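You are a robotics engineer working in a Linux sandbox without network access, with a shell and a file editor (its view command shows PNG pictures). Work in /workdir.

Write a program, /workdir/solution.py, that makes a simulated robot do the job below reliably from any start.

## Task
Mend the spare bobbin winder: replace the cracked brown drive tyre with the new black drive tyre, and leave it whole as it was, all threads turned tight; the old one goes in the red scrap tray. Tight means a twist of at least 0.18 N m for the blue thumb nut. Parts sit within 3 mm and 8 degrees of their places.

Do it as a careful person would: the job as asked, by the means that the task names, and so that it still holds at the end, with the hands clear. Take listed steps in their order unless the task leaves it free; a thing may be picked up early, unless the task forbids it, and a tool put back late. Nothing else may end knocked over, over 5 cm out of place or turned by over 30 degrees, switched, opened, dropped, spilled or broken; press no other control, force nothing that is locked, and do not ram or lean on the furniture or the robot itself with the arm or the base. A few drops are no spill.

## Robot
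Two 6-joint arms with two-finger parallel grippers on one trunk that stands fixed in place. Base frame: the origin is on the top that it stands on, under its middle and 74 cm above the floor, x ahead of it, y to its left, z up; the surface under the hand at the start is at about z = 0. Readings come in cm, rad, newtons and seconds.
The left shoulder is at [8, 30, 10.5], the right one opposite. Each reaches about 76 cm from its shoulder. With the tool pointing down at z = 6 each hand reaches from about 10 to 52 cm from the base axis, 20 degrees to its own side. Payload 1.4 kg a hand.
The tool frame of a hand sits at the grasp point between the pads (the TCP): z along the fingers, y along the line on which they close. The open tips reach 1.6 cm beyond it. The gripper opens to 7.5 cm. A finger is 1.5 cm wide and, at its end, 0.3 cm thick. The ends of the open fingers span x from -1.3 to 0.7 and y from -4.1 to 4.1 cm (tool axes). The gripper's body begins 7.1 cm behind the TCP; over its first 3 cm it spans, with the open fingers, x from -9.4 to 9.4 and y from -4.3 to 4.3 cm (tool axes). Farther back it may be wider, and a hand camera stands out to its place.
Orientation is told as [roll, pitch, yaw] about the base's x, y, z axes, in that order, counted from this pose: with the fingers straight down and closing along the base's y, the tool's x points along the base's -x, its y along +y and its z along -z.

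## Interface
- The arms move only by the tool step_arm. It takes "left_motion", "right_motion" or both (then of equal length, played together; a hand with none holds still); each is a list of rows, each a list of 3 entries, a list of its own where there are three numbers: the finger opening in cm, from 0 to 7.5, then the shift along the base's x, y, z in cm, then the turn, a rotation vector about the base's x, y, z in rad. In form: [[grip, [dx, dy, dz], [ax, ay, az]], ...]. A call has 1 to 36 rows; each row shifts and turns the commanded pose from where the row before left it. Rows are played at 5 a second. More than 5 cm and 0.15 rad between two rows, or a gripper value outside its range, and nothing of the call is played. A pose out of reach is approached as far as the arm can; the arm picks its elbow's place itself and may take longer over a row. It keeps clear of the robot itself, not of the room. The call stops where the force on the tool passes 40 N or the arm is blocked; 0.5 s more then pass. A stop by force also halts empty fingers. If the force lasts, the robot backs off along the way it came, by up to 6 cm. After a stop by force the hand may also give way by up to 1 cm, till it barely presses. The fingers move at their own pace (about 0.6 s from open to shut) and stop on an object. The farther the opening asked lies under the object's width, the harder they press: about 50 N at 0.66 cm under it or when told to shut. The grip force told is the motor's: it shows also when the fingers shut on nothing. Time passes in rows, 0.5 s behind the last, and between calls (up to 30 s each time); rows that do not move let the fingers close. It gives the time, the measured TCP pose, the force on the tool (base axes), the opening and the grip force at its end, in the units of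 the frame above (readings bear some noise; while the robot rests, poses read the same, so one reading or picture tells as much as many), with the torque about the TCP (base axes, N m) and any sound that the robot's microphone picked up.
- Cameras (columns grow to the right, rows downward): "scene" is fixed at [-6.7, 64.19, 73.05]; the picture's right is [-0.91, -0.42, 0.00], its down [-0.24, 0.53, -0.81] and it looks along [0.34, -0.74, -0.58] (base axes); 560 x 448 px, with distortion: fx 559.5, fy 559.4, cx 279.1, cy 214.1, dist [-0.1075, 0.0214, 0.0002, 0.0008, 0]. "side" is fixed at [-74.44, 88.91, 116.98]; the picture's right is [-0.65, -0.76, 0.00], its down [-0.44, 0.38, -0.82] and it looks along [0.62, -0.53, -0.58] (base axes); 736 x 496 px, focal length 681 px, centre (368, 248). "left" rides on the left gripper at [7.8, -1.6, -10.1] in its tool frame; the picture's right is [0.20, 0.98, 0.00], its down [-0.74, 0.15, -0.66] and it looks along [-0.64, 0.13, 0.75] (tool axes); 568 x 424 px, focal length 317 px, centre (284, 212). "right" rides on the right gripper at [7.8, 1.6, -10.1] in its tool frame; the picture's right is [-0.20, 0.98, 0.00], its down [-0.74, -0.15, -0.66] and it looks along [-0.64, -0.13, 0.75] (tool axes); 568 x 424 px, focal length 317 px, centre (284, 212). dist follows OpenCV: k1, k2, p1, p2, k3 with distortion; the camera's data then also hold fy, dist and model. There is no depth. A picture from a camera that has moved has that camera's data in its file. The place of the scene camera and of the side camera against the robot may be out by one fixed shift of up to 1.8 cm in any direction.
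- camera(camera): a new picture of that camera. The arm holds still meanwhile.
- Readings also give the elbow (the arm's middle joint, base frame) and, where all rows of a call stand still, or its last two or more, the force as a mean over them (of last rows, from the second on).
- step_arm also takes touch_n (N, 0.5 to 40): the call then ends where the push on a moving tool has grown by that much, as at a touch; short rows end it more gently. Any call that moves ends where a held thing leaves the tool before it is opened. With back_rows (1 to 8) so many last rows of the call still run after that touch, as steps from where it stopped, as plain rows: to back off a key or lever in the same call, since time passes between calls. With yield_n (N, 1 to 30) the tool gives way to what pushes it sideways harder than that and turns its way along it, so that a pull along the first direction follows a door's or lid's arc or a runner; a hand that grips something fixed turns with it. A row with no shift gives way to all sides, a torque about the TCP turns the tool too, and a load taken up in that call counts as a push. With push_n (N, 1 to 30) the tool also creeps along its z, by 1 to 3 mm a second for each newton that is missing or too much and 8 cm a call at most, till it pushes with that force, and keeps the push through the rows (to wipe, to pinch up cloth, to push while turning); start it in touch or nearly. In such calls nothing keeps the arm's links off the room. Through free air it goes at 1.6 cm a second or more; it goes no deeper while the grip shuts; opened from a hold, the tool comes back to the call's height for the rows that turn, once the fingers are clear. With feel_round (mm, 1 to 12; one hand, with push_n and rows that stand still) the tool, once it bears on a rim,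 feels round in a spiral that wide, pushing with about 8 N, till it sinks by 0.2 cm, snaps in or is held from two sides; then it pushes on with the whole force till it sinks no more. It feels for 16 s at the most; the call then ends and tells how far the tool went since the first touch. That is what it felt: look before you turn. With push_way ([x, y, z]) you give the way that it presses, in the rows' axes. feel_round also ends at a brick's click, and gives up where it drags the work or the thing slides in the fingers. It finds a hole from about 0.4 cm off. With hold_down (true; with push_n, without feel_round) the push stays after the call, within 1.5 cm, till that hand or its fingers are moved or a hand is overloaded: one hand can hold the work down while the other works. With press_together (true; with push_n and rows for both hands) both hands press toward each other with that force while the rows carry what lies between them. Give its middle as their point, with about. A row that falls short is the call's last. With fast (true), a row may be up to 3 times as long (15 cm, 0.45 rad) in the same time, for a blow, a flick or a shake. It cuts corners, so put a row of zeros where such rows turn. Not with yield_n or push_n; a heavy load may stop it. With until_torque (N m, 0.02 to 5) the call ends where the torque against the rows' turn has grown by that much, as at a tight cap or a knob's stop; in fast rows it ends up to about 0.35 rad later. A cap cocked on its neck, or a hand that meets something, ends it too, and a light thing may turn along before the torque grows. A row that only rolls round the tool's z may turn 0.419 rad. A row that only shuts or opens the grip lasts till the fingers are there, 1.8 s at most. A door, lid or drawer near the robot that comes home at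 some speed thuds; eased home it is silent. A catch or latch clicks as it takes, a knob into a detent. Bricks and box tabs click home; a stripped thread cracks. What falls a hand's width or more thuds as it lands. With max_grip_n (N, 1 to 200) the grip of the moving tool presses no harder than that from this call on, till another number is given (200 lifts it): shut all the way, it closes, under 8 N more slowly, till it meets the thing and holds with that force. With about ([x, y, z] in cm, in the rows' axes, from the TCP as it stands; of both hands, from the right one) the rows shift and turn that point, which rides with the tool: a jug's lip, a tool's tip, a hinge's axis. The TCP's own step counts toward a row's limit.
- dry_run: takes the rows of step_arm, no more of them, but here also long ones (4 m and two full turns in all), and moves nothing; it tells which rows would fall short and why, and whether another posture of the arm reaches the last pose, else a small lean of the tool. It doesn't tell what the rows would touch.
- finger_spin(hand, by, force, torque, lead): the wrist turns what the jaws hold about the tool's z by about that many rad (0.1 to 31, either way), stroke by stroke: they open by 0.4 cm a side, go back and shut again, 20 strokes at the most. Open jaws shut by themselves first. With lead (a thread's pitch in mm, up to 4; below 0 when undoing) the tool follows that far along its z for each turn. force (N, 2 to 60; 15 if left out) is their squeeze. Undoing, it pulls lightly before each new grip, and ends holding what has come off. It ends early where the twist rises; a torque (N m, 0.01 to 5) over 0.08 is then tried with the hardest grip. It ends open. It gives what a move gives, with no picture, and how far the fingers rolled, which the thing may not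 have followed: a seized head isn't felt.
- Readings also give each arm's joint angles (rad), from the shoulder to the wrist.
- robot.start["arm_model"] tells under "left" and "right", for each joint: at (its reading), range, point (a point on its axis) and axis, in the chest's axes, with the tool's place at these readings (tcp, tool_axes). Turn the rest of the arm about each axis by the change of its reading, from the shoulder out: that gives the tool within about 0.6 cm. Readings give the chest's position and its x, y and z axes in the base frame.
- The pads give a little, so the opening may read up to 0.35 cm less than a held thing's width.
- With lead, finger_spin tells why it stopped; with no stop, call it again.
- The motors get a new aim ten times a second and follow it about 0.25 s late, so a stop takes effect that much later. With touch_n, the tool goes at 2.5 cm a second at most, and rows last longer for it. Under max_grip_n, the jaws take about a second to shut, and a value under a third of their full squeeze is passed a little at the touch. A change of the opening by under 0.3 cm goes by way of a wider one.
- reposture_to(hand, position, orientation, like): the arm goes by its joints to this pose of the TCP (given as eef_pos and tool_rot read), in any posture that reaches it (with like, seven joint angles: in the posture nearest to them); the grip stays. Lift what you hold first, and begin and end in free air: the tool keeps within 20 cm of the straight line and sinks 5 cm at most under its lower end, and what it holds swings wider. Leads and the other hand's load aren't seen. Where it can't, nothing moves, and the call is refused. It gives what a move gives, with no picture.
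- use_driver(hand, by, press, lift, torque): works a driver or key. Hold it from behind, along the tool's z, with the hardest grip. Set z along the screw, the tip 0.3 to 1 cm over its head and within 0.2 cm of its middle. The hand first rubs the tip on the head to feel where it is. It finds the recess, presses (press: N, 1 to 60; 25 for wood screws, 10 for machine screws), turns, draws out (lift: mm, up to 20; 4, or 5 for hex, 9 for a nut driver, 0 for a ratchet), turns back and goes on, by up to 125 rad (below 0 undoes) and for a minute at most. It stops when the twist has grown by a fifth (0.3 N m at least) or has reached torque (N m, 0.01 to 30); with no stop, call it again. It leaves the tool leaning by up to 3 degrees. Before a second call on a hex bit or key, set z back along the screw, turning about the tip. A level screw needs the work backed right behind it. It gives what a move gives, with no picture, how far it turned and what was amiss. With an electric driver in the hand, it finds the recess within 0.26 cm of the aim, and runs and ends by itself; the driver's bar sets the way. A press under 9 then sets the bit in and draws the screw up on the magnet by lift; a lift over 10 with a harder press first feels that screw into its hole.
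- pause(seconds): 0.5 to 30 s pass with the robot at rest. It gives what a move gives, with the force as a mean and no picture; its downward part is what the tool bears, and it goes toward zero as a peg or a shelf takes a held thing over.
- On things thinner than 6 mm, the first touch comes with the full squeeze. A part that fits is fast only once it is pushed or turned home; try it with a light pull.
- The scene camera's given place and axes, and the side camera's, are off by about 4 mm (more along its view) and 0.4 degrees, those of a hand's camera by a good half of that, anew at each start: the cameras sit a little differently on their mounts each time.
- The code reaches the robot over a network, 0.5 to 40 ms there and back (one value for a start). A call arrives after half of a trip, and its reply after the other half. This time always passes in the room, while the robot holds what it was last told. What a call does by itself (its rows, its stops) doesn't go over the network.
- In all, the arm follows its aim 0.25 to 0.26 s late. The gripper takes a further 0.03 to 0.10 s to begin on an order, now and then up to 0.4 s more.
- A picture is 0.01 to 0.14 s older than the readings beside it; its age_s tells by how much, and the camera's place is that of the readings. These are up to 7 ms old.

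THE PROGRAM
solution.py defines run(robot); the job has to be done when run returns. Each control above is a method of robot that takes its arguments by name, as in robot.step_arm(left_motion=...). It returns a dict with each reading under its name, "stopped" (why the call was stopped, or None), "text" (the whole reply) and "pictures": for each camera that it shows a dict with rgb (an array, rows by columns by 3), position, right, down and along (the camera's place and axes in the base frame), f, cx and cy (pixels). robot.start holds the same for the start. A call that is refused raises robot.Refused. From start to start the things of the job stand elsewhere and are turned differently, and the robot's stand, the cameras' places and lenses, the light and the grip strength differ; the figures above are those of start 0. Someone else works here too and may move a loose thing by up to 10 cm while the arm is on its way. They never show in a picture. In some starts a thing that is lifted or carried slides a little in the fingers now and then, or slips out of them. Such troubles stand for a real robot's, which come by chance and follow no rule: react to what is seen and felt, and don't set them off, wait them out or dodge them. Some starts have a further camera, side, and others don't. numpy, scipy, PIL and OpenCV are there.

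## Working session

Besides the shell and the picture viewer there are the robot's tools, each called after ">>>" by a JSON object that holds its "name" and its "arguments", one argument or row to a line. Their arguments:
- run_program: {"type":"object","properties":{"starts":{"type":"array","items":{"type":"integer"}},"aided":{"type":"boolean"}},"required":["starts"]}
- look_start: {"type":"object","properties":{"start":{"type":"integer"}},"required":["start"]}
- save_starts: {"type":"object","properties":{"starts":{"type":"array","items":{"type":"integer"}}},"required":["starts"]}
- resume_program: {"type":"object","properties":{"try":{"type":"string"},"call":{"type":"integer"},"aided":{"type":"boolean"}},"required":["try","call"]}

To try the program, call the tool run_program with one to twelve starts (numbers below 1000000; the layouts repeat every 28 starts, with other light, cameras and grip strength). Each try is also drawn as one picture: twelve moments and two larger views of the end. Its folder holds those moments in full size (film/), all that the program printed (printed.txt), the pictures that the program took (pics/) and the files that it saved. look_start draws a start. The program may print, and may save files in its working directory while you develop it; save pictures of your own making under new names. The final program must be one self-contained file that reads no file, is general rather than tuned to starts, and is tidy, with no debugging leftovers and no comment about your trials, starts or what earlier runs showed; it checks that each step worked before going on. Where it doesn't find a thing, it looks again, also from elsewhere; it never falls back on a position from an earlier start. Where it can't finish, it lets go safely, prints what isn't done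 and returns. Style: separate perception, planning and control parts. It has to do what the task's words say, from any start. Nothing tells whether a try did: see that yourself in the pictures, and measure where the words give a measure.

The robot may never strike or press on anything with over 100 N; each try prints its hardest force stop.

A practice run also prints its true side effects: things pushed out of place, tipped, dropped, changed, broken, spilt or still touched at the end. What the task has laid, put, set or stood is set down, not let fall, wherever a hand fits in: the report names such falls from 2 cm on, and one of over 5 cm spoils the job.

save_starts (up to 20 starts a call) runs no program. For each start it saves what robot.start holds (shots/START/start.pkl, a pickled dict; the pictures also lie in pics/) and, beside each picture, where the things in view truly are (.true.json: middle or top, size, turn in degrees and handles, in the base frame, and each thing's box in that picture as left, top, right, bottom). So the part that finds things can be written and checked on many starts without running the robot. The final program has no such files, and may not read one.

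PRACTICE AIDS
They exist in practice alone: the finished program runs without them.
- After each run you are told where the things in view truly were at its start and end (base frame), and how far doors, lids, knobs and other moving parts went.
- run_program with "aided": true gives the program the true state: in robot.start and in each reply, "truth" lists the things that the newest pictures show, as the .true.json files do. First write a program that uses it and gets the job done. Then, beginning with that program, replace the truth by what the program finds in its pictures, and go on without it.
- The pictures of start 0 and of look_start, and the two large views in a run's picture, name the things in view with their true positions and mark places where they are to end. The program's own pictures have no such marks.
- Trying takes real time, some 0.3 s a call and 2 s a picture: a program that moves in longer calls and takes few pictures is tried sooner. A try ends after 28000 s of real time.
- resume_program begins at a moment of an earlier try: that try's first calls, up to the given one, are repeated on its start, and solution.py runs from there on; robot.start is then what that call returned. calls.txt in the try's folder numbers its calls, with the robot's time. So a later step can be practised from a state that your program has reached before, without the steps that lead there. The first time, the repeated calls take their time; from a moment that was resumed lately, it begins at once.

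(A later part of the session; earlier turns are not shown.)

```bash
cd /workdir; cat src/a_head.py src/b_shapes.py src/c_view.py
```

```text
"""Replace the drive tyre of the spare bobbin winder.

The hands take the thumb nut, the collar, the clamp plate and the old tyre off the spindle, lay the
old tyre in the scrap tray, and build the stack up again round the new tyre.

The arms are soft and read their pose only roughly, so every grasp and every fit is steered by the
hand cameras: the known outlines of the parts are fitted to the pictures.

Lengths are in cm and angles in rad, in the base frame unless a name says otherwise.
"""
from contextlib import suppress
from copy import copy
from dataclasses import dataclass
from functools import cached_property
from itertools import chain, islice, product

import cv2
import numpy as np
from numpy.lib.stride_tricks import sliding_window_view
from scipy.spatial.transform import Rotation

UP = np.array([0.0, 0.0, 1.0])
TOOL_DOWN = np.diag([-1.0, 1.0, -1.0])


# ======================================================================================================
# Geometry
# ======================================================================================================

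def unit(vectors):
    vectors = np.asarray(vectors, float)
    return vectors / np.maximum(np.linalg.norm(vectors, axis=-1, keepdims=True), 1e-12)


def length(vector):
    return float(np.linalg.norm(vector))


def wrap(angle):
    return (angle + np.pi) % (2 * np.pi) - np.pi


def turn(vector):
    """Rotation matrix of a rotation vector."""
    return cv2.Rodrigues(np.array(vector, float))[0]


def turn_vector(matrix):
    return Rotation.from_matrix(matrix).as_rotvec()


def angle_between(a, b):
    return float(np.arctan2(length(np.cross(a, b)), np.dot(a, b)))


def swing(a, b):
    """The least rotation that takes direction a to direction b."""
    return turn(unit(np.cross(a, b)) * angle_between(a, b))


def all_round(count):
    """Directions spread evenly over the sphere, from straight up to straight down."""
    index = np.arange(count)
    up, heading = 1 - 2 * index / (count - 0.99), index * np.pi * (3 - np.sqrt(5))
    return np.c_[np.sqrt(1 - up ** 2) * np.cos(heading), np.sqrt(1 - up ** 2) * np.sin(heading), up]


class Pose:
    """A rigid frame: its origin p and its axes as the columns of R."""

    def __init__(self, p=(0, 0, 0), R=None):
        self.p = np.array(p, float)
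        self.R = np.eye(3) if R is None else np.array(R, float)

    def __matmul__(self, other):
        return Pose(self.at(other.p), self.R @ other.R)

    def at(self, local):
        return np.asarray(local, float) @ self.R.T + self.p

    def local(self, points):
        return (np.asarray(points, float) - self.p) @ self.R

    def inverse(self):
        return Pose(-self.p @ self.R, self.R.T)

    def shifted(self, shift):
        return Pose(self.p + shift, self.R)

    def moved(self, step):
        return Pose(self.p + step[:3], turn(step[3:]) @ self.R)

    def step_to(self, other):
        return np.r_[other.p - self.p, turn_vector(other.R @ self.R.T)]

    @property
    def axis(self):
        return self.R[:, 2]

    @property
    def yaw(self):
        level = swing(self.axis, UP) @ self.R
        return float(np.arctan2(level[1, 0], level[0, 0]))


def upright(point, yaw=0.0, axis=UP):
    """The frame at a point that is turned by yaw and then leans its z to the axis."""
    return Pose(point, swing(UP, axis) @ turn(yaw * UP))


def raised(height):
    return Pose(height * UP)


def pitched(angle):
    return Pose(R=turn((0, angle, 0)))


def level_distance(a, b):
    return length(np.subtract(a[:2], b[:2]))


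# ======================================================================================================
# Perception: shapes
# ======================================================================================================

def line_samples(start, end, weight, spacing=0.2):
    """Edge samples along a straight line, as rows of point, tangent and weight."""
    start, end = np.asarray(start, float), np.asarray(end, float)
    count = max(1, int(length(end - start) / spacing))
    points = start + np.outer((np.arange(count) + 0.5) / count, end - start)
    return np.c_[points, np.tile(np.r_[unit(end - start), weight], (count, 1))]


class Turned:
    """A shape that is round about its z axis.

    drums: (radius, bottom, top) of the cylinders it is stacked from; rims: (radius, height, weight) of
    the circles that show as edges; bore: radius of the hole through it.
    """

    def __init__(self, drums, rims, bore=0.0):
        self.drums, self.rims, self.bore = drums, rims, bore
        self.radius = max(drum[0] for drum in drums)
        self.height = max(drum[2] for drum in drums)

    def edges(self, eye):
        rows = []
        for radius, height, weight in self.rims:
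            angle = np.linspace(0, 2 * np.pi, int(16 + 32 * radius), endpoint=False)
            cos, sin, one = np.cos(angle), np.sin(angle), np.ones_like(angle)
            rows.append(np.c_[radius * cos, radius * sin, height * one, -sin, cos, 0 * one, weight * one])
        for radius, bottom, top in self.drums:
            if length(eye[:2]) > 1.5 * radius and top - bottom > 0.5:
                for side in (-1, 1):
                    angle = np.arctan2(eye[1], eye[0]) + side * np.arccos(radius / length(eye[:2]))
                    x, y = radius * np.cos(angle), radius * np.sin(angle)
                    rows.append(line_samples((x, y, bottom), (x, y, top), 0.7))
        return np.vstack(rows)

    def hides(self, points, eye, margin):
        """Which of the points lie behind the shape, grown by the margin, as seen from the eye."""
        way = eye - points
        rise = np.where(np.abs(way[:, 2]) < 1e-6, 1e-6, way[:, 2])
        nearest = -np.sum(points[:, :2] * way[:, :2], 1) / np.maximum(np.sum(way[:, :2] ** 2, 1), 1e-9)

        def radius_at(share):
            return np.linalg.norm(points[:, :2] + share[:, None] * way[:, :2], axis=1)

        hidden = np.zeros(len(points), bool)
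        for radius, bottom, top in self.drums:
            ends = np.stack([bottom - margin - points[:, 2], top + margin - points[:, 2]]) / rise
            first, last = np.clip(np.sort(ends, axis=0), 0, 1)
            meets = radius_at(np.clip(nearest, first, last)) < radius + margin
            through = np.maximum(radius_at(first), radius_at(last)) < self.bore - margin
            hidden |= (last > first) & meets & ~through
        return hidden


class Block:
    """A box with rounded edges."""

    def __init__(self, middle, size, rounding):
        self.middle, self.half, self.rounding = np.array(middle, float), np.array(size) / 2, rounding

    def edges(self, eye):
        core, rows = self.half - self.rounding, []
        for along, across in ((0, [1, 2]), (1, [0, 2]), (2, [0, 1])):
            for signs in ((1, 1), (1, -1), (-1, 1), (-1, -1)):
                corner = self.middle[across] + core[across] * signs
                sight = eye[across] - corner
                for side in (-1, 1):
                    angle = np.arctan2(sight[1], sight[0]) + side * np.arccos(min(1, self.rounding / length(sight)))
                    normal = np.array([np.cos(angle), np.sin(angle)])
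                    if np.all(normal * signs >= 0):
                        start, end = self.middle - core, self.middle + core
                        start[across] = end[across] = corner + self.rounding * normal
                        on_ground = along != 2 and signs[1] < 0
                        rows.append(line_samples(start, end, 0.4 if on_ground else 1.0))
        return np.vstack(rows)

    def hides(self, points, eye, margin):
        half, way = self.half - self.rounding + np.reshape(margin, (-1, 1)), eye - points
        ends = np.stack([self.middle - half - points, self.middle + half - points]) / np.where(way == 0, 1e-6, way)
        first, last = np.clip(np.sort(ends, axis=0), 0, 1)
        return last.min(1) > first.max(1)


class Fingers:
    """The two fingers at an opening, in the tool frame; y counts outward from a finger's inner face."""

    OUTER = np.array([(0.57, 2.39, -6.0), (0.57, 2.39, -5.12), (0.57, 0.74, -1.19), (0.54, 0.26, 1.61)])
    INNER = np.array([(0.34, 0.02, 1.61), (-0.71, -0.05, 1.37), (-5.24, 0.21, -3.74)])
    ROOT = np.array([(0.55, 0.0, -6.1), (0.55, 0.0, -7.5), (0.3, 2.5, -7.5)])

    def __init__(self, opening):
        self.opening = opening

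    def place(self, corners, side):
        return (corners + (0, self.opening / 2, 0)) * (1, side, 1)

    def faces(self):
        front = np.vstack([self.OUTER, self.INNER[:1], self.ROOT])
        inner = np.vstack([self.INNER, (-6.0, 0.0, -6.1), self.ROOT[:1]])
        return [self.place(face, side) for face in (front, inner) for side in (-1, 1)]

    def edges(self, eye):
        lines = [self.place(self.OUTER[1:], side) for side in (-1, 1)]
        lines += [self.place(self.INNER, side) for side in (-1, 1) if self.opening / 2 - side * eye[1] > 1.9]
        return np.vstack([line_samples(a, b, 1.0, 0.1)[1:-1] for line in lines for a, b in zip(line, line[1:])])

    def hides(self, points, eye, margin):
        return np.zeros(len(points), bool)


NUT_SHAPE = Turned([(1.43, 0.15, 1.58), (1.55, 0.33, 1.4)],
                   [(1.458, 0.151, 0.7), (1.45, 1.584, 1.0), (0.42, 1.49, 1.0)], bore=0.52)
COLLAR_SHAPE = Turned([(0.99, 0.02, 1.0)], [(0.993, 0.01, 0.7), (1.006, 1.006, 1.0), (0.448, 1.046, 1.0)], bore=0.45)
PLATE_SHAPE = Turned([(2.3, 0.0, 0.29), (1.2, 0.29, 1.28)],
                     [(2.304, 0.3, 1.0), (1.206, 1.284, 0.4), (0.44, 1.35, 1.0), (2.3, 0.0, 0.6), (0.44, 0.0, 0.6)],
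                     bore=0.45)
TYRE_SHAPE = Turned([(2.5, 0.0, 1.12), (2.78, 0.19, 0.9)],
                    [(2.786, 0.18, 1.0), (2.803, 0.907, 1.0), (1.54, 1.12, 1.0), (1.54, 0.0, 0.5)], bore=1.54)
HUB_SHAPE = Turned([(2.2, 3.8, 4.12), (1.37, 4.12, 5.16), (0.39, 5.16, 8.54)],
                   [(2.24, 4.12, 0.5), (1.376, 5.168, 0.3), (0.41, 8.543, 0.5)])
BOBBIN_SHAPE = Turned([(1.04, 4.4, 4.5)], [(1.04, 4.515, 0.5)])
BODY_SHAPE = Block((2.18, 0.0, 1.7), (13.69, 8.49, 3.0), 0.73)

MAT_TOP = 1.2
BODY_HEIGHT = 3.15
HUB_HEIGHT = 5.3
SPINDLE_HEIGHT = 8.7
THREAD_PITCH = 0.125
BOBBIN_PLACE = Pose((7.0, 1.4, 0.0))
TRAY_SIZE = (12.0, 10.0)
TRAY_FLOOR, TRAY_HEIGHT = 0.4, 2.2


@dataclass(frozen=True)
class Band:
    """A band round a part by which it can be gripped."""
    width: float
    height: float   # of its middle over the part's underside
    depth: float    # by which the fingertips go past its middle
    opening: float  # of the fingers as they go round it


@dataclass(frozen=True)
class Part:
    name: str
    shape: Turned
    colour: str
    seat: float       # height of its underside over the winder's foot when it is in place
    band: Band
    rim: Band = None  # a part that has a right way up is turned over by this

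    @property
    def model(self):
        return [(self.shape, Pose())]

    @property
    def middle(self):
        return self.shape.height / 2 * UP

    @property
    def tip_height(self):
        return self.band.height - self.band.depth

    def extent(self, axis, way):
        """How far it stands out from its origin in a direction, with its axis pointing as given."""
        along, across = axis @ way, length(np.cross(axis, way))
        return max(radius * across + max(bottom * along, top * along) for radius, bottom, top in self.shape.drums)

    def ground(self, pose):
        """The point under it on which it rests at a pose."""
        return pose.p - self.extent(pose.axis, -UP) * UP


TREAD = Band(5.6, 0.56, 0.56, 7.5)
NUT = Part("blue thumb nut", NUT_SHAPE, "blue", 7.9, Band(3.15, 0.8, 0.7, 5.15))
COLLAR = Part("brass collar", COLLAR_SHAPE, "brass", 6.8, Band(2.0, 0.6, 0.3, 4.0))
PLATE = Part("clamp plate", PLATE_SHAPE, "steel", 5.4, Band(2.4, 0.95, 0.33, 3.8), Band(4.6, 0.15, 0.6, 6.8))
OLD_TYRE = Part("cracked brown tyre", TYRE_SHAPE, "brown", 4.2, TREAD)
NEW_TYRE = Part("new black tyre", TYRE_SHAPE, "black", 4.2, TREAD)


def winder_model(stack):
    """The winder with a stack on it (part: height); its origin is the foot of the spindle's axis."""
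    fixed = [(BODY_SHAPE, Pose()), (HUB_SHAPE, Pose()), (BOBBIN_SHAPE, BOBBIN_PLACE)]
    return fixed + [(part.shape, raised(height)) for part, height in stack.items()]


# ======================================================================================================
# Perception: pictures and outline fitting
# ======================================================================================================

class View:
    """A picture with its camera; for a hand camera also the tool's pose and the fingers in view.

    covers: pairs of a shape and its pose, for the things that may stand in front of what is looked for.
    """

    def __init__(self, picture, tool=None, opening=None, mount=None):
        self.rgb = np.asarray(picture["rgb"])
        self.camera = Pose(picture["position"], np.c_[picture["right"], picture["down"], picture["along"]])
        self.tool, self.fingers = tool, None if opening is None else Fingers(opening)
        if mount is not None:
            self.camera = tool @ mount
        self.covers = []
        self.focal = np.array([picture["f"], picture.get("fy", picture["f"])])
        self.centre = np.array([picture["cx"], picture["cy"]]) - 0.5
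        self.radial = np.asarray(picture.get("dist", (0.0, 0.0)), float)[:2]

    def taken_from(self, tool):
        """The same picture, with the tool that took it at another pose."""
        view, move = copy(self), tool @ self.tool.inverse()
        view.tool, view.camera = tool, move @ self.camera
        view.covers = [(shape, move @ pose) for shape, pose in self.covers]
        return view

    def past(self, covers):
        """The same picture, with these covers."""
        view = copy(self)
        view.covers = covers
        return view

    def stretch(self, flat):
        square = np.minimum(np.sum(flat ** 2, -1, keepdims=True), 1.5)
        return 1 + self.radial[0] * square + self.radial[1] * square ** 2

    def project(self, points):
        local = self.camera.local(points)
        flat = local[..., :2] / np.maximum(local[..., 2:], 0.3)
        return flat * self.stretch(flat) * self.focal + self.centre

    def ray(self, pixels):
        flat = seen = (np.asarray(pixels, float) - self.centre) / self.focal
        for _ in range(6):
            flat = seen / self.stretch(flat)
        return unit(np.concatenate([flat, np.ones_like(flat[..., :1])], -1) @ self.camera.R.T)

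    def on_level(self, pixels, height):
        """Where the rays through the pixels meet a level plane."""
        ray = self.ray(pixels)
        return self.camera.p + ray * (height - self.camera.p[2]) / np.minimum(ray[..., 2:], -1e-3)

    def shift_of(self, point, pixels):
        """The shift that moves a point by so many pixels: a level one, unless it is seen at a grazing angle."""
        pixel, sight = self.project(point) + pixels, point - self.camera.p
        if unit(sight)[2] < -0.45:
            return self.on_level(pixel, point[2]) - point
        return length(sight) * self.ray(pixel) - sight

    def scale(self, point):
        """Pixels to a centimetre at a point."""
        return self.focal[0] / max(self.camera.local(point)[2], 1.0)

    @cached_property
    def clear(self):
        """Mask of the pixels that are off the picture's border and not covered by the hand itself."""
        mask = np.zeros(self.rgb.shape[:2], np.uint8)
        mask[2:-2, 2:-2] = 1
        if self.fingers is not None:
            mask[int(0.8 * len(mask)):] = 0
            for face in self.fingers.faces():
                cv2.fillPoly(mask, [np.round(self.project(self.tool.at(face))).astype(np.int32)], 0)
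        return cv2.erode(mask, np.ones((5, 5), np.uint8))

    def sees(self, points, margin=0.1):
        seen = read_pixels(self.clear, self.project(points)) > 0
        for shape, pose in self.covers:
            seen[seen] = ~shape.hides(pose.local(points[seen]), pose.local(self.camera.p), margin)
        return seen

    @cached_property
    def slopes(self):
        """Change of brightness and of two colour differences, across and down, against the local light."""
        red, green, blue = cv2.split(cv2.GaussianBlur(self.rgb.astype(np.float32), (0, 0), 0.7))
        grey = (red + green + blue) / 3
        planes = cv2.merge([grey, 1.3 * (red - green), 1.1 * (blue - (red + green) / 2)])
        light = cv2.GaussianBlur(grey, (0, 0), 8)[..., None] + 40
        return [cv2.Scharr(planes, cv2.CV_32F, *way) / (32 * light) for way in ((1, 0), (0, 1))]

    @cached_property
    def edge_maps(self):
        """For each of a fan of directions, how clearly an edge runs across it close to each pixel."""
        across, down = self.slopes
        angles = np.arange(DIRECTIONS) * np.pi / DIRECTIONS
        strengths = np.array([np.linalg.norm(np.cos(angle) * across + np.sin(angle) * down, axis=2) for angle in angles])
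        votes = edge_vote(np.maximum(strengths - 2 * np.roll(strengths, DIRECTIONS // 2, 0), 0)).astype(np.float32)
        return np.array([np.pad(cv2.dilate(each * self.clear, np.ones((3, 3), np.uint8)), SWEEP) for each in votes])

    @cached_property
    def colours(self):
        """Masks of the colours that matter, with the green mat as the reference for tint and brightness."""
        red, green, blue = cv2.split(np.log(cv2.GaussianBlur(self.rgb.astype(np.float32), (0, 0), 1.0) + 6))
        warm, cold, bright = red - green, blue - green, (red + green + blue) / 3 - 4.45
        mat = (warm < -0.22) & (cold < -0.05)
        if mat.sum() > 1500:
            warm = warm - np.clip(np.median(warm[mat]) + 0.35, -0.08, 0.08)
            cold = cold - np.clip(np.median(cold[mat]) + 0.18, -0.1, 0.1)
            bright = bright - np.median(bright[mat])
        neutral = (np.abs(warm) < 0.17) & (np.abs(cold) < 0.2)
        return {
            "green": (warm < -0.17) & (cold < 0.0) & (cold > -0.5),
            "blue": (warm < -0.12) & (cold > 0.28),
            "red": (warm > 0.6) & (cold > -0.45),
            "brass": (warm > -0.1) & (warm < 0.6) & (cold < -0.62),
            "brown": (warm > 0.16) & (warm < 0.6) & (cold < -0.25) & (cold > -0.7),
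            "black": neutral & (bright < -0.05),
            "steel": neutral & (cold > -0.05),
            "grey": neutral & (bright > -0.2),
        }

    def edge_strength(self, pixels, normals):
        """Sharpness of edges at rows of pixels, each row taken across its own normal."""
        grid = np.ascontiguousarray(pixels, np.float32)
        across, down = (cv2.remap(slope, grid, None, cv2.INTER_CUBIC) for slope in self.slopes)
        normals = normals.astype(np.float32)
        change = across * normals[:, None, :1] + down * normals[:, None, 1:]
        return np.sqrt(np.einsum("ijk,ijk->ij", change, change))


def read_pixels(image, pixels):
    """Values of a one-channel image at pixels; 0 outside it."""
    column, row = np.round(np.moveaxis(pixels, -1, 0)).astype(int)
    inside = (column >= 0) & (column < image.shape[1]) & (row >= 0) & (row < image.shape[0])
    return np.where(inside, image[row * inside, column * inside], 0)


EDGE_LEVEL = 0.025
DIRECTIONS = 16
SWEEP = 48  # pixels
MIN_SAMPLES = 20


def edge_vote(strength):
    return strength ** 2 / (strength ** 2 + EDGE_LEVEL ** 2)


class Outline:
    """The edges of a model (pairs of a shape and its pose in the model) that a view can see."""

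    def __init__(self, view, model, pose):
        placed = [(shape, pose @ seat) for shape, seat in model]
        rows = []
        for number, (shape, frame) in enumerate(placed):
            edges = shape.edges(frame.local(view.camera.p))
            rows.append(np.c_[frame.at(edges[:, :3]), edges[:, 3:6] @ frame.R.T, edges[:, 6], np.full(len(edges), number)])
        rows = np.vstack(rows)
        rows = rows[view.sees(rows[:, :3])]
        for number, (shape, frame) in enumerate(placed):
            margin = np.where(rows[:, 7] == number, -0.01, 0.1)
            rows = rows[~shape.hides(frame.local(rows[:, :3]), frame.local(view.camera.p), margin)]
        self.view, self.points, self.weights = view, rows[:, :3], rows[:, 6]
        self.pixels = view.project(self.points)
        tangents = unit(view.project(self.points + 0.01 * rows[:, 3:6]) - self.pixels)
        self.normals = tangents[:, ::-1] * (1, -1)

    def __len__(self):
        return len(self.points)

    def votes(self, shifts, stride=1):
        """How well the outline lies on edges of the picture after each shift (pixels), from 0 to 1."""
        pixels, normals, weights = self.pixels[::stride, None] + shifts, self.normals[::stride], self.weights[::stride]
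        across = self.view.edge_strength(pixels, normals)
        along = self.view.edge_strength(pixels, normals[:, ::-1] * (1, -1))
        return weights @ edge_vote(np.maximum(across - along, 0)) / weights.sum()

    def sweep(self):
        """The shift (pixels), over a wide field, at which the outline lies best on edges; and its vote."""
        fields = sliding_window_view(self.view.edge_maps, (2 * SWEEP + 1,) * 2, axis=(1, 2))[..., ::2, ::2]
        directions = np.round(np.arctan2(*self.normals[::2, ::-1].T) / np.pi * DIRECTIONS).astype(int) % DIRECTIONS
        columns, rows = np.round(self.pixels[::2].T).astype(int)
        votes = fields[directions, rows, columns].mean(0)
        return 2 * np.array(np.unravel_index(np.argmax(votes), votes.shape))[::-1] - SWEEP, float(votes.max())

    def edges_near(self, reach, count):
        """For each sample the strongest edges within reach along its normal: their offsets and votes."""
        offsets = np.arange(-reach - 0.5, reach + 0.6, 0.5)
        strength = self.view.edge_strength(self.pixels[:, None] + offsets[:, None] * self.normals[:, None], self.normals)
        before, here, after = strength[:, :-2], strength[:, 1:-1], strength[:, 2:]
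        strongest = cv2.dilate(np.ascontiguousarray(here), np.ones((1, 15), np.uint8)) + 1e-6
        votes = edge_vote(here) * np.sqrt(here / strongest) * ((here >= before) & (here > after))
        places = offsets[1:-1] + np.clip(0.25 * (after - before) / np.maximum(2 * here - before - after, 1e-6), -0.5, 0.5)
        best = np.argsort(-votes, axis=1)[:, :count]
        return np.take_along_axis(places, best, 1), np.take_along_axis(votes, best, 1)

    def motion(self, origin):
        """Pixels that each sample moves along its normal for a shift of the model and a turn about origin."""
        shifts = np.stack([np.sum((self.view.project(self.points + step) - self.pixels) * self.normals, 1) / 0.01
                           for step in 0.01 * np.eye(3)], 1)
        return np.c_[shifts, np.cross(self.points - origin, shifts)]


@dataclass
class Fit:
    pose: Pose
    quality: float
    samples: int

    @property
    def merit(self):
        return self.quality * self.samples ** 0.3


def spread_of(level, height, tilt, heading=1e-3):
    """Standard deviations of a pose: its shift and its turn along the base's axes."""
    return np.array([level, level, height, tilt, tilt, heading])


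def slide_outline(view, model, pose, reach):
    """The pose, shifted by up to reach, at which the model lies best on the picture's edges."""
    outline = Outline(view, model, pose)
    if len(outline) < MIN_SAMPLES:
        return pose
    anchor = outline.points.mean(0)
    span = reach * view.scale(anchor)
    steps = 1.5 * np.arange(-int(span / 1.5), int(span / 1.5) + 1)
    shifts = np.stack(np.meshgrid(steps, steps), -1).reshape(-1, 2)
    shifts = shifts[np.linalg.norm(shifts, axis=1) <= span]
    votes = outline.votes(shifts, 1 + len(outline) // 150) * (1 - 0.1 * np.sum(shifts ** 2, 1) / span ** 2)
    return pose.shifted(view.shift_of(anchor, shifts[np.argmax(votes)]))


def fit_round(outlines, pose, expected, spread, reach, tries):
    """One linearised round of fitting, from several trial poses at once; gives the best."""
    motion = np.vstack([outline.motion(pose.p) for outline in outlines])
    weights = np.concatenate([outline.weights for outline in outlines])
    offsets, votes = map(np.vstack, zip(*(outline.edges_near(3 * reach + 1, 4) for outline in outlines)))
    hold, wanted = np.diag(1 / spread ** 2), pose.step_to(expected)
    scatter = np.linalg.inv(hold + 6 * motion.T @ motion / (len(motion) * (1.3 * reach) ** 2))
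    steps = np.random.default_rng(0).standard_normal((tries, 6)) @ np.linalg.cholesky(scatter).T
    steps[0] = 0
    for width in np.geomspace(max(0.7 * reach, 1.0), 0.9, 4 + 2 * int(reach)):
        gaps = offsets - (steps @ motion.T)[..., None]
        shares = votes / (1 + (gaps / (1.5 * width)) ** 2) ** 3
        shares *= weights[:, None] / (shares.sum(2, keepdims=True) + 0.3) / (2 * width)
        matrices = hold + (motion.T * shares.sum(2)[:, None]) @ motion
        steps = np.linalg.solve(matrices, (hold @ wanted + (shares * offsets).sum(2) @ motion)[..., None])[..., 0]
    support = np.max(votes * np.exp(-0.5 * (offsets - (steps @ motion.T)[..., None]) ** 2), 2) @ weights
    best = np.argmax(support - np.sum(((steps - wanted) / spread) ** 2, 1))
    return Fit(pose.moved(steps[best]), support[best] / weights.sum(), len(weights))


def fit_outline(scenes, expected, spread, start=None, reach=3):
    """Fit one pose to pairs of a view and a model, held near the expected pose within the spread.

    reach: by about how many pixels the outline at the start pose may be off.
    """
    fit = Fit(start or expected, 0.0, 0)
    for width, tries in ((reach, 12 * reach), (1, 1), (1, 1)):
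        outlines = [Outline(view, model, fit.pose) for view, model in scenes]
        outlines = [outline for outline in outlines if len(outline) >= MIN_SAMPLES]
        if not outlines:
            return Fit(fit.pose, 0.0, 0)
        fit = fit_round(outlines, fit.pose, expected, spread, width, tries)
    return fit
```

```bash
cd /workdir; cat src/d_find.py; 
```

```text
# ======================================================================================================
# Perception: finding things
# ======================================================================================================

CELL = 0.3
CELLS = np.stack(np.meshgrid(np.arange(0, 60, CELL), np.arange(-45, 45, CELL), indexing="ij"), -1)
PART_QUALITY, WINDER_QUALITY, FALLEN_QUALITY, SURE_QUALITY = 0.45, 0.55, 0.6, 0.72


def from_above(view, colour, height):
    """Which cells of the table, taken at a height, the view sees, and which of these have the colour."""
    points = np.dstack([CELLS, np.full(CELLS.shape[:2], height)])
    seen = view.sees(points, 0.3) & cells_near(view.camera.p, 2.5 * (view.camera.p[2] - height))
    return seen, seen & (read_pixels(view.colours[colour], view.project(points)) > 0)


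def cell_sums(mask, kernel):
    return cv2.filter2D(mask.astype(np.float32), -1, kernel.astype(np.float32), borderType=cv2.BORDER_CONSTANT)


def kernel_cells(radius):
    steps = CELL * np.arange(-int(radius / CELL) - 1, int(radius / CELL) + 2)
    return np.meshgrid(steps, steps, indexing="ij")


def ring_kernel(inner, outer):
    radius = np.hypot(*kernel_cells(outer))
    ring = (radius >= inner) & (radius <= outer)
    return ring / ring.sum()


def cells_near(point, radius):
    return np.linalg.norm(CELLS - point[:2], axis=2) < radius


def spot_part(view, part, underside, region=True):
    """Likely places of a part in a region of cells, as (score, point): patches of its colour and size, the best first."""
    shape = part.shape
    seen, match = from_above(view, part.colour, underside + 0.6 * shape.height)
    face, around = ring_kernel(shape.bore, shape.radius), ring_kernel(shape.radius + 0.7, shape.radius + 1.7)
    score = cell_sums(match, face) / np.maximum(cell_sums(seen, face), 0.75)
    score = region * (score - cell_sums(match, around) / np.maximum(cell_sums(seen, around), 0.1))
    found = []
    while len(found) < 3 and score.max() > 0.3:
        cell = np.unravel_index(np.argmax(score), score.shape)
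        found.append((float(score[cell]), np.r_[CELLS[cell], underside]))
        score[cells_near(CELLS[cell], 2 * shape.radius + 1)] = 0
    return found


def mat_region(bare_mat, margin):
    """The cells within a margin of the mat, whose outline is drawn round its large bare patches."""
    solid = cv2.morphologyEx(bare_mat.astype(np.uint8), cv2.MORPH_OPEN, np.ones((11, 11), np.uint8))
    if not solid.any():
        return np.ones_like(bare_mat)
    outside = cv2.fillConvexPoly(np.ones_like(solid), cv2.convexHull(cv2.findNonZero(solid)), 0)
    return CELL * cv2.distanceTransform(outside, cv2.DIST_L2, 5) <= margin


def best_rectangle(evidence, size):
    """The place and turn of a rectangle that covers the most evidence, as (mean evidence, pose on the mat)."""
    (x, y), best = kernel_cells(length(size) / 2), None
    for yaw in np.arange(0, np.pi, np.pi / 24):
        along, across = x * np.cos(yaw) + y * np.sin(yaw), y * np.cos(yaw) - x * np.sin(yaw)
        kernel = (np.abs(along) < size[0] / 2) & (np.abs(across) < size[1] / 2)
        score = cell_sums(evidence, kernel / kernel.sum())
        cell = np.unravel_index(np.argmax(score), score.shape)
        if best is None or score[cell] > best[0]:
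            best = float(score[cell]), upright(np.r_[CELLS[cell], MAT_TOP], yaw)
    return best


def spot_tray(view):
    """The pose of the red tray's foot; None unless most of the tray shows in the view."""
    seen, red = from_above(view, "red", MAT_TOP + TRAY_HEIGHT - 0.6)
    filled = cv2.morphologyEx(red.astype(np.uint8), cv2.MORPH_CLOSE, np.ones((5, 5), np.uint8)) > 0
    share, tray = best_rectangle(filled - 0.35 * (seen & ~filled), np.add(TRAY_SIZE, 0.4))
    return tray if share > (0.4 if view.covers else 0.6) else None


def lies_in_tray(view, tyre):
    """Whether a tyre at this pose lies flat with the tray's red all round it."""
    seen, red = from_above(view.past([(TYRE_SHAPE, tyre)]), "red", tyre.p[2] + TYRE_SHAPE.height / 2)
    around = seen & cells_near(tyre.p, TYRE_SHAPE.radius + 1.3)
    return angle_between(tyre.axis, UP) < 0.3 and np.sum(red & around) > 0.65 * np.sum(around)


def spot_winder(view, region):
    """The two places at which the spindle may stand, going by the grey body on the green mat."""
    grey, green = (from_above(view, colour, MAT_TOP + BODY_HEIGHT / 2)[1] for colour in ("grey", "green"))
    score, body = best_rectangle(region * (grey - 1.0 * green), 2 * BODY_SHAPE.half[:2] + 1)
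    return [body.at((side * BODY_SHAPE.middle[0], 0, 0)) for side in (-1, 1)] if score > 0.2 else []


def colour_share(view, part, pose):
    """How much of the top or of the side of a part at this pose shows the part's colour."""
    angle = np.linspace(0, 2 * np.pi, 40, endpoint=False)
    radius, bottom, top = max(part.shape.drums)
    shares = [0.0]
    for out, height in ((0.85 * radius, top), (radius, (bottom + top) / 2)):
        ring = np.c_[out * np.cos(angle), out * np.sin(angle), np.full(40, height)]
        if height < top:
            ring = ring[~part.shape.hides(ring, pose.local(view.camera.p), -0.02)]
        points = pose.at(ring)[view.sees(pose.at(ring))]
        if len(points) > 5:
            shares.append(read_pixels(view.colours[part.colour], view.project(points)).mean())
    return float(max(shares))


def track(view, model, expected, spread, enough):
    """Fit a model near its expected pose, and in a wider field if that fit isn't good enough."""
    fit = fit_outline([(view, model)], expected, spread)
    if fit.quality < enough:
        wider = fit_outline([(view, model)], slide_outline(view, model, expected, 1.5), 2 * spread, reach=5)
        fit = wider if wider.quality > fit.quality + 0.02 else fit
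    return fit


def fit_about(view, part, guess, reach):
    """Fit a part that lies about as guessed, within reach of that place."""
    spread = spread_of(1.0, 0.6, 0.05, 0.05 * length(guess.axis[:2]) + 1e-3)
    return fit_outline([(view, part.model)], slide_outline(view, part.model, guess, reach), spread, reach=5)


def fit_fallen(view, part, grounds):
    """Fit a part that rests any way up near one of the points; seen edge on it would match any line, so that is left out."""
    def slant(axis, point):
        return np.abs(axis @ unit(view.camera.p - point))

    bare, axes = view.past([]), all_round(160)[:160 if part.rim else 88]
    for ground in grounds:
        guesses = []
        for axis in axes[slant(axes, ground) > 0.25]:
            pose = upright(ground + part.extent(axis, -UP) * UP, 0, axis)
            outline = Outline(bare, part.model, pose)
            if len(outline) > 35 * part.shape.radius:
                shift, vote = outline.sweep()
                guesses.append((vote, pose.shifted(view.shift_of(pose.p, shift)), len(outline)))
        guesses.sort(key=lambda guess: -guess[0])
        in_sight = (pose for _, pose, samples in guesses if len(Outline(view, part.model, pose)) > 0.6 * samples)
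        for pose in islice(in_sight, 3):
            fit = fit_outline([(view, part.model)], pose, spread_of(1.0, 0.4, 0.2, 0.2), reach=4)
            if slant(fit.pose.axis, fit.pose.p) > 0.2 and fit.samples > 55 * part.shape.radius:
                yield fit


def acquire_part(view, part, expected, within, grounds=()):
    """The fits of a loose part in a close view, the best first.

    It may lie as expected or flat within a distance of that; failing these, any way up there or near the grounds.
    """
    def believable(fits, enough):
        return sorted((fit for fit in fits if fit.quality > enough and fit.samples > 35 * part.shape.radius
                       and colour_share(view, part, fit.pose) > 0.35), key=lambda fit: -fit.merit)

    ground = part.ground(expected)
    spots = [point for _, point in spot_part(view, part, ground[2], cells_near(ground, within))]
    fits = [fit_about(view, part, Pose(point), 0.8) for point in spots] + [fit_about(view, part, expected, 2.0)]
    fits = believable(fits, PART_QUALITY)
    best = fits[0].quality if fits else 0.0
    if best < SURE_QUALITY:
        fits = believable(fit_fallen(view, part, [ground, *spots, *grounds]), max(best + 0.04, FALLEN_QUALITY)) + fits
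    return fits


def quality_in(views, part, pose):
    """How well a part that lies about at a pose agrees with several views."""
    fits = [fit_about(view, part, pose, 1.2) for view in views]
    return sum(fit.quality * fit.samples for fit in fits) / max(sum(fit.samples for fit in fits), 1)


def acquire_winder(view, stack, foot):
    """Find the winder, whichever way it is turned, with its spindle standing about at foot."""
    corners = np.array([(x, y, BODY_HEIGHT) for x in np.linspace(-4, 8.4, 12) for y in np.linspace(-3.6, 3.6, 7)])

    def greyness(yaw):
        points = upright(foot, yaw).at(corners)
        pixels = view.project(points[view.sees(points)])
        return read_pixels(view.colours["grey"], pixels).sum() - 4.0 * read_pixels(view.colours["green"], pixels).sum()

    yaws = np.arange(0, 2 * np.pi, np.pi / 36)
    scores = np.array([greyness(yaw) for yaw in yaws])
    model, spread, fits = winder_model(stack), spread_of(1.0, 0.6, 0.07, 0.15), []
    for _ in range(4):
        yaw = yaws[np.argmax(scores)]
        scores[np.abs(wrap(yaws - yaw)) < 0.5] = -np.inf
        guess = slide_outline(view, model, upright(foot, yaw), 1.5)
        rough = fit_outline([(view, model)], guess, spread, reach=8)
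        fits.append(fit_outline([(view, model)], guess, spread, rough.pose, reach=5))
    best = max(fits, key=lambda fit: fit.merit)
    return best if best.samples > 150 else Fit(best.pose, 0.0, 0)


def track_held(view, held):
    """Fit a part between the fingers; gives its pose in the grip frame."""
    scenes = [(view.taken_from(GRIP.inverse()), held.part.model)]
    fit = fit_outline(scenes, held.pose, np.array([0.15, 0.04, 0.1, 0.02, 0.03, 1e-3]))
    if fit.quality < 0.65:
        wider = fit_outline(scenes, held.pose, np.array([0.5, 0.05, 0.4, 0.05, 0.3, 1e-3]), reach=10)
        fit = wider if wider.quality > fit.quality + 0.1 else fit
    return fit


def height_on_spindle(view, part, winder, lowest, highest):
    """The height, within a range, at which a part sits on the spindle, and the quality of that fit."""
    heights = np.arange(lowest, highest + 0.01, 0.05)
    outlines = [Outline(view, part.model, winder @ raised(height)) for height in heights]
    votes = [outline.votes(np.zeros((1, 2)))[0] if len(outline) >= MIN_SAMPLES else 0 for outline in outlines]
    guess = winder @ raised(heights[np.argmax(votes)])
    fit = fit_outline([(view, part.model)], guess, spread_of(0.02, 0.2, 0.01), reach=2)
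    return winder.local(fit.pose.p)[2], fit.quality * (colour_share(view, part, fit.pose) > 0.4)
```

```bash
cd /workdir; cat src/e_plan.py
```

```text
# ======================================================================================================
# Planning
# ======================================================================================================

# The grip frame sits between the fingertips, z up along a held part's axis, x away from the camera.
# The tool leans against it so that the wrist stands over the part, which spares the wrist's range.
GRIP_SLANT = 0.22
GRIP = Pose((-0.04, 0.0, 1.72), turn((0, GRIP_SLANT, 0)) @ TOOL_DOWN)
EYE = GRIP.local((7.8, 0.0, -10.0))
WIDE_OPEN = 7.5
JOINT_MARGIN = 0.07


class Arm:
    """An arm's kinematics, and what is known of how its true pose departs from the one it reads."""

    MOVING = [0, 1, 3, 4, 5, 6]

    def __init__(self, model, chest):
        self.points = np.array(model["point"])[self.MOVING] + chest
        self.axes = unit(np.array(model["axis"])[self.MOVING])
        self.rest = np.array(model["at"])[self.MOVING]
        self.ranges = np.array(model["range"])[self.MOVING]
        self.rest_tool = Pose(np.add(model["tcp"], chest), np.transpose(model["tool_axes"]))
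        self.base = self.points[0]
        wrist = self.points[5] + self.axes[5] * np.dot(self.points[4] - self.points[5], self.axes[5])
        self.wrist = self.rest_tool.local(wrist)
        self.links = np.linalg.norm(np.diff(np.vstack([self.points[1:4], wrist]), axis=0), axis=1)
        self.rest_bends = self.bends(self.rest_tool)
        self.shift, self.lean = np.zeros(3), np.zeros(3)

    def bearing(self, point):
        return float(np.arctan2(point[1] - self.base[1], point[0] - self.base[0]))

    def lean_at(self, point):
        return turn(turn(self.bearing(point) * UP) @ self.lean)

    def true_tool(self, read):
        return Pose(read.p + self.shift, self.lean_at(read.p) @ read.R)

    def read_tool(self, grip):
        tool = grip @ GRIP.inverse()
        return Pose(tool.p - self.shift, self.lean_at(tool.p - self.shift).T @ tool.R)

    def correct(self, read, truth):
        """Take it from now on that the tool, when it reads as given, is at the true pose."""
        self.shift = truth.p - read.p
        self.lean = turn(-self.bearing(read.p) * UP) @ turn_vector(truth.R @ read.R.T)

    def bends(self, tool):
        """The joints' angles, up to their zeros and senses, that give a tool pose; None if out of reach."""
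        upper, fore, neck = self.links
        wrist = tool.at(self.wrist)
        bearing = self.bearing(wrist)
        axes = turn(-bearing * UP) @ tool.R
        dip = np.arctan2(axes[0, 2], axes[2, 2]) % (2 * np.pi)
        out = level_distance(wrist, self.base) - level_distance(self.points[1], self.base) - neck * np.sin(dip)
        up = wrist[2] - self.points[1, 2] - neck * np.cos(dip)
        fold = (out ** 2 + up ** 2 - upper ** 2 - fore ** 2) / (2 * upper * fore)
        if abs(fold) > 0.97:
            return None
        elbow = np.arccos(fold)
        shoulder = np.arctan2(out, up) - np.arctan2(fore * np.sin(elbow), upper + fore * fold)
        back = np.array([np.cos(dip), 0, -np.sin(dip)])
        roll = np.arctan2(back @ axes[:, 1], back @ axes[:, 0])
        return np.array([bearing * self.axes[0, 2], shoulder, elbow, dip - shoulder - elbow, -np.arcsin(axes[1, 2]), -roll])

    def margin(self, grip):
        """How far the joints stay from their ends at a pose of the grip; below 0 where it can't be reached."""
        bends = self.bends(self.read_tool(grip))
        if bends is None:
            return -1.0
        joints = self.rest + bends - self.rest_bends
        return float(np.min([joints - self.ranges[:, 0], self.ranges[:, 1] - joints])) - JOINT_MARGIN

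    def overhang(self, grip):
        """How far the elbow swings out sideways past the shoulder's mount, into room that isn't known to be free."""
        bearing, shoulder = self.bends(self.read_tool(grip))[:2]
        out = level_distance(self.points[1], self.base) + self.links[0] * np.sin(shoulder)
        return max(out * np.sin(bearing * self.axes[0, 2]) * np.sign(self.base[1]) - 5.5, 0.0)

    def eased(self, grip, pivot=None):
        """The pose, leaned toward the shoulder about the pivot as far as it takes to reach it."""
        pivot = grip.p if pivot is None else pivot
        sideways = turn(self.bearing(grip.p) * UP)[:, 1]
        for angle in np.arange(0, 0.8, 0.04):
            lean = turn(-angle * sideways)
            leaned = Pose(pivot + lean @ (grip.p - pivot), lean @ grip.R)
            if self.margin(leaned) > -JOINT_MARGIN / 2:
                return leaned
        return grip

    def jacobian(self, joints):
        """Shift and turn of the tool for a small turn of each joint."""
        frame, points, axes = Pose(), [], []
        for point, axis, angle in zip(self.points, self.axes, joints - self.rest):
            points.append(frame.at(point))
            axes.append(frame.R @ axis)
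            frame = frame @ Pose(point, turn(axis * angle)) @ Pose(-point)
        return np.c_[np.cross(axes, frame.at(self.rest_tool.p) - np.array(points)), axes].T


def hand_hull(opening, held=None):
    """Points on the outside of the fingers, the gripper, the camera and a held part, in the grip frame."""
    points = [(x, y, -8.5) for x in (6.3, 9.4) for y in (-3, 0, 3)]
    for z, back, thick in ((1.6, -0.8, 0.3), (0.2, -1.8, 0.5), (-1.2, -3.1, 0.8), (-3.0, -4.7, 1.6), (-5.1, -6.6, 2.5)):
        points += [(x, side * (opening / 2 + y), z) for x in np.linspace(back, 0.6, 4) for y in (0, thick) for side in (-1, 1)]
    points += [(x, y * max(opening / 2 + 2.5, 4.3), -6.6) for x in np.linspace(-9.4, 0.6, 6) for y in np.linspace(-1, 1, 7)]
    points = GRIP.local(points)
    if held is not None:
        angle = np.arange(12) * np.pi / 6
        rim = held.part.shape.radius * np.c_[np.cos(angle), np.sin(angle), 0 * angle]
        points = np.vstack([points, held.pose.at(rim), held.pose.at(2 * held.part.middle)])
    return points


@dataclass
class Obstacle:
    """An upright prism over a rectangle that is grown by a radius."""
    pose: Pose
    half: tuple
    radius: float
    top: float

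    def distance(self, points):
        """Level distance of points from its side; below 0 inside it."""
        beyond = np.abs((points[..., :2] - self.pose.p[:2]) @ self.pose.R[:2, :2]) - self.half
        return np.linalg.norm(np.maximum(beyond, 0), axis=-1) + np.minimum(beyond.max(-1), 0) - self.radius


TRUNK = [Obstacle(Pose(), (0, 0), 5.4, 4.5), Obstacle(Pose(), (0, 0), 4.3, 11.5)]
MAST = Obstacle(Pose((-6, 0, 0)), (4.5, 0), 2.0, 60.0)
SHOULDERS = [Obstacle(Pose((6, y, 0)), (0, 0), 6.5, 18.0) for y in (-30, 30)]
ROBOT_ITSELF = [*TRUNK, MAST, *SHOULDERS]


class Bench:
    """Where things were last seen."""

    def __init__(self):
        self.winder = self.tray = None
        self.stack = {part: part.seat for part in (OLD_TYRE, PLATE, COLLAR, NUT)}  # heights on the spindle
        self.loose = {}   # poses of the parts that lie about
        self.missed = {}  # points at which parts went missing
        self.bare_mat = np.zeros(CELLS.shape[:2], bool)

    def on_spindle(self, height):
        return self.winder @ raised(height)

    @property
    def body(self):
        top = self.winder.p[2] + BODY_HEIGHT + 0.4
        return Obstacle(self.winder @ Pose(BODY_SHAPE.middle), BODY_SHAPE.half[:2], 0.0, top)

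    @property
    def covers(self):
        """The winder, as something that may hide a loose part."""
        model = winder_model(self.stack) + [(Block(BODY_SHAPE.middle, 2 * BODY_SHAPE.half, 0.3), Pose())]
        return [(shape, self.winder @ pose) for shape, pose in model]

    def grounds(self, near, within):
        """A grid of points round a place on which a part may rest, on the mat or on the winder's body."""
        steps = np.arange(-10, 11, 5)
        points = [np.r_[near[:2] + step, MAT_TOP] for step in product(steps, steps) if length(step) <= within]
        return ([point for point in points if self.body.distance(point) > -1]
                + [point + BODY_HEIGHT * UP for point in points if self.body.distance(point) < 2])

    def nooks(self, near):
        """Points close beside the winder's body, which may hide what lies there; the nearest to a place first."""
        shares = [(x, y) for x in (-0.6, 0.0, 0.6) for y in (-1, 1)] + [(-1, 0), (1, 0)]
        points = [np.r_[self.body.pose.at(np.r_[share * (self.body.half + 1.0), 0])[:2], MAT_TOP] for share in shares]
        return sorted(points, key=lambda point: level_distance(point, near))

    def admits(self, part, pose):
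        """Whether a part could lie at a pose: not where another one lies, nor inside the winder's body."""
        return (all(level_distance(pose.p, other.p) > 2.0 for other in self.loose.values())
                and room(pose.at([2 * part.middle]) + 1.2 * UP, [self.body]) > 0)

    def obstacles(self, but=None):
        found = [Obstacle(Pose(pose.p), (0, 0), part.shape.radius, pose.p[2] + part.extent(pose.axis, UP))
                 for part, pose in self.loose.items() if part is not but]
        if self.tray is not None:
            x, y = np.divide(TRAY_SIZE, 2) - 0.15
            found += [Obstacle(self.tray @ Pose(middle), half, 0.15, MAT_TOP + TRAY_HEIGHT)
                      for side in (-1, 1) for middle, half in (((side * x, 0, 0), (0, y)), ((0, side * y, 0), (x, 0)))]
        if self.winder is not None:
            foot = self.winder.p[2]
            found += [self.body, Obstacle(self.winder @ BOBBIN_PLACE, (0, 0), 1.1, foot + 5.4),
                      Obstacle(self.winder, (0, 0), HUB_SHAPE.radius, foot + HUB_HEIGHT),
                      Obstacle(self.winder, (0, 0), 0.8, foot + SPINDLE_HEIGHT)]
            found += [Obstacle(self.winder, (0, 0), part.shape.radius, foot + height + part.shape.height + 0.15)
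                      for part, height in self.stack.items()]
        return found


def room(points, obstacles):
    """The least clearance between points and obstacles."""
    return min([np.inf] + [np.maximum(thing.distance(points), points[:, 2] - thing.top).min() for thing in obstacles])


def lift_needed(points, obstacles, beside=2.2, above=1.2):
    """How far the points must rise to pass over the obstacles."""
    return max([0.0] + [float(np.max((thing.top + above - points[:, 2]) * (thing.distance(points) < beside)))
                        for thing in obstacles])


def plan_route(arm, start, goal, hull, obstacles, keep_low):
    """Waypoints that rise from the start, pass over what is in the way, and come down on the goal."""
    twists = [wrap(pose.yaw - arm.bearing(pose.p)) for pose in (start, goal)]
    count = 2 + int(max(level_distance(start.p, goal.p) / 1.5, abs(twists[1] - twists[0]) / 0.12))
    poses = []
    for share in np.linspace(0, 1, count):
        point = start.p + share * (goal.p - start.p)
        yaw = arm.bearing(point) + twists[0] + share * (twists[1] - twists[0])
        poses.append(upright(point, yaw, unit(start.axis + share * (goal.axis - start.axis))))
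    heights = np.array([pose.p[2] + lift_needed(pose.at(hull), obstacles + TRUNK) for pose in poses])
    if keep_low:
        heights = np.minimum(np.maximum.accumulate(heights), np.maximum.accumulate(heights[::-1])[::-1])
    else:
        heights[:] = heights.max()
    return [arm.eased(Pose(np.r_[pose.p[:2], height], pose.R)) for pose, height in zip(poses, heights)] + [goal]


def plan_swivel(start, goal, angle):
    """Waypoints from one pose to another close by that turn about the upright the long way, by about the angle."""
    angle += wrap(goal.yaw - start.yaw - angle)
    return [upright(start.p + share * (goal.p - start.p), start.yaw + share * angle,
                    unit(start.axis + share * (goal.axis - start.axis)))
            for share in np.linspace(0, 1, int(abs(angle) / 0.125) + 2)[1:]]


@dataclass
class Grasp:
    score: float
    pose: Pose  # of the grip
    band: Band


def plan_grasps(arm, pose, band, pitch, obstacles, least_room=0.15):
    """The grasps of a part at a pose that are in reach and clear, pitched about the line on which the fingers close."""
    middle, hull = pose.at(band.height * UP), hand_hull(band.opening)
    bearing, outward = arm.bearing(middle), 1.5 * unit(middle - arm.base)
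    bulk, sight_line = np.linalg.norm(hull, axis=1) > 7, np.outer(np.linspace(0.1, 0.8, 8), EYE)
    for yaw in bearing + 0.15 * np.arange(-21, 21):
        grip = upright(middle, yaw, pose.axis) @ pitched(pitch) @ raised(-band.depth)
        if arm.margin(grip) < 0:
            continue
        margin = min(arm.margin(grip.shifted(shift)) for shift in (-outward, outward, outward + 5 * UP))
        points = grip.at(hull)
        headroom = min(room(points, ROBOT_ITSELF), room(points[bulk], obstacles), points[bulk, 2].min() - MAT_TOP)
        clearance = min(room(points, obstacles), headroom - 1.0)
        if margin > 0 and clearance > least_room:
            blind = room(grip.at(sight_line), obstacles) < 0
            awkward = 0.3 * abs(wrap(grip.yaw - bearing)) + 8 * abs(grip.R[2, 1]) + 2 * arm.overhang(grip) + 3 * blind
            yield Grasp(min(clearance, 2.5, 20 * clearance - 2.85) + 6 * min(margin, 0.2) - awkward, grip, band)


def plan_picking(bench, arm, part):
    """The grasps of a loose part, the best first; the hand pitches against it where it can't get at it squarely."""
    pose, grasps = bench.loose[part], []
    lean = angle_between(pose.axis, UP)
    obstacles = [thing for thing in bench.obstacles(but=part) if thing.top > part.ground(pose)[2] + 0.9]
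    ways = [(part.band, pitch) for pitch in np.arange(-1.2, 1.1 if part.rim else 1.5, 0.2)]
    if part.rim and lean > 0.5:
        ways += [(part.rim, pitch) for pitch in np.arange(-2.0, 2.7, 0.2)]
    for band, pitch in ways:
        for grasp in plan_grasps(arm, pose if lean > 0.12 else Pose(pose.p), band, pitch, obstacles, -0.25):
            grasp.score -= 10 * abs(pitch) + 8 * angle_between(grasp.pose.axis, UP) ** 2
            grasps.append(grasp)
    return sorted(grasps, key=lambda grasp: -grasp.score)


def plan_laying(arm, part, band, spot, obstacles, held_pitch=0.0):
    """The grasps with which a held part is laid on a spot, the best first; where the hand can't level it, it leans."""
    grasps, most = [], np.clip(held_pitch, -0.7, 1.1)
    for pitch in [*np.linspace(most, 0, int(abs(most) / 0.13) + 1), -0.2]:
        rest = Pose(spot + part.extent(pitched(pitch - held_pitch).axis, -UP) * UP)
        for grasp in plan_grasps(arm, rest, band, pitch, obstacles):
            grasp.score -= 10 * abs(pitch - held_pitch)
            grasps.append(grasp)
    return sorted(grasps, key=lambda grasp: -grasp.score)


def plan_strokes(arm, foot, pitch=0.0):
    """The widest range of the grip's yaw in which the arm reaches the whole length of the spindle."""
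    bearing = arm.bearing(foot)
    best, run = (bearing, bearing), []
    for yaw in bearing + np.arange(-1.7, 1.71, 0.1):
        if all(arm.margin(upright(foot + height * UP, yaw) @ pitched(pitch)) > 0.04 for height in (4.0, SPINDLE_HEIGHT + 1.2)):
            run.append(yaw)
            if run[-1] - run[0] > best[1] - best[0]:
                best = run[0], run[-1]
        else:
            run = []
    return best


def plan_parking(bench, holds, part, obstacles):
    """A bare spot of the mat near the winder that suits all the holds (arm, band, pitch); None if there is none."""
    bare = cv2.morphologyEx(bench.bare_mat.astype(np.uint8), cv2.MORPH_CLOSE, np.ones((3, 3), np.uint8))
    free = CELL * cv2.distanceTransform(bare, cv2.DIST_L2, 5)
    for thing in obstacles:
        free = np.minimum(free, thing.distance(CELLS))
    spots, free = CELLS[::4, ::4].reshape(-1, 2), free[::4, ::4].ravel() - part.shape.radius
    merit = np.minimum(free, 3.5) - 0.1 * np.linalg.norm(spots - bench.winder.p[:2], axis=1)
    for arm, _, _ in holds:
        merit -= 0.25 * np.maximum(np.linalg.norm(spots - arm.base[:2], axis=1) - 40, 0)
    choices = []
    for index in [index for index in np.argsort(-merit) if free[index] > 0.8][:150]:
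        grasps = [plan_laying(arm, part, band, np.r_[spots[index], MAT_TOP], obstacles, pitch) for arm, band, pitch in holds]
        if all(grasps):
            choices.append((merit[index] + min(each[0].score for each in grasps), index))
        if len(choices) == 20:
            break
    return np.r_[spots[max(choices)[1]], MAT_TOP] if choices else None


def plan_views(arm, point, height, hull, obstacles, eyes):
    """Poses of the grip, about so high over a point, from which the camera sees it past the fingers, as (score, pose).

    eyes: places from which it has been seen already.
    """
    views, bearing = [], arm.bearing(point)
    for twist, beyond in product(np.linspace(-1.6, 1.6, 9), (0.0, 3.0)):
        ahead = turn((bearing + twist) * UP)[:, 0]
        grip = arm.eased(upright(point + height * UP + (beyond + 3.8 - 0.6 * height) * ahead, bearing + twist), point)
        grip = arm.eased(grip.shifted(lift_needed(grip.at(hull), obstacles) * UP))
        if arm.margin(grip) > -JOINT_MARGIN / 2:
            blind = room(np.linspace(point + UP, grip.at(EYE), 20), obstacles) < 0
            awkward = (0.5 * abs(twist) + 0.4 * beyond + 4 * angle_between(grip.axis, UP) + 2 * arm.overhang(grip)
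                       + 0.3 * abs(grip.p[2] - point[2] - height) + 0.1 * level_distance(arm.base, point) + 6 * blind)
            novelty = min([12.0] + [level_distance(grip.at(EYE), eye) for eye in eyes])
            views.append((min(room(grip.at(hull), ROBOT_ITSELF), 4.0) + 0.5 * novelty - awkward, grip))
    return views
```

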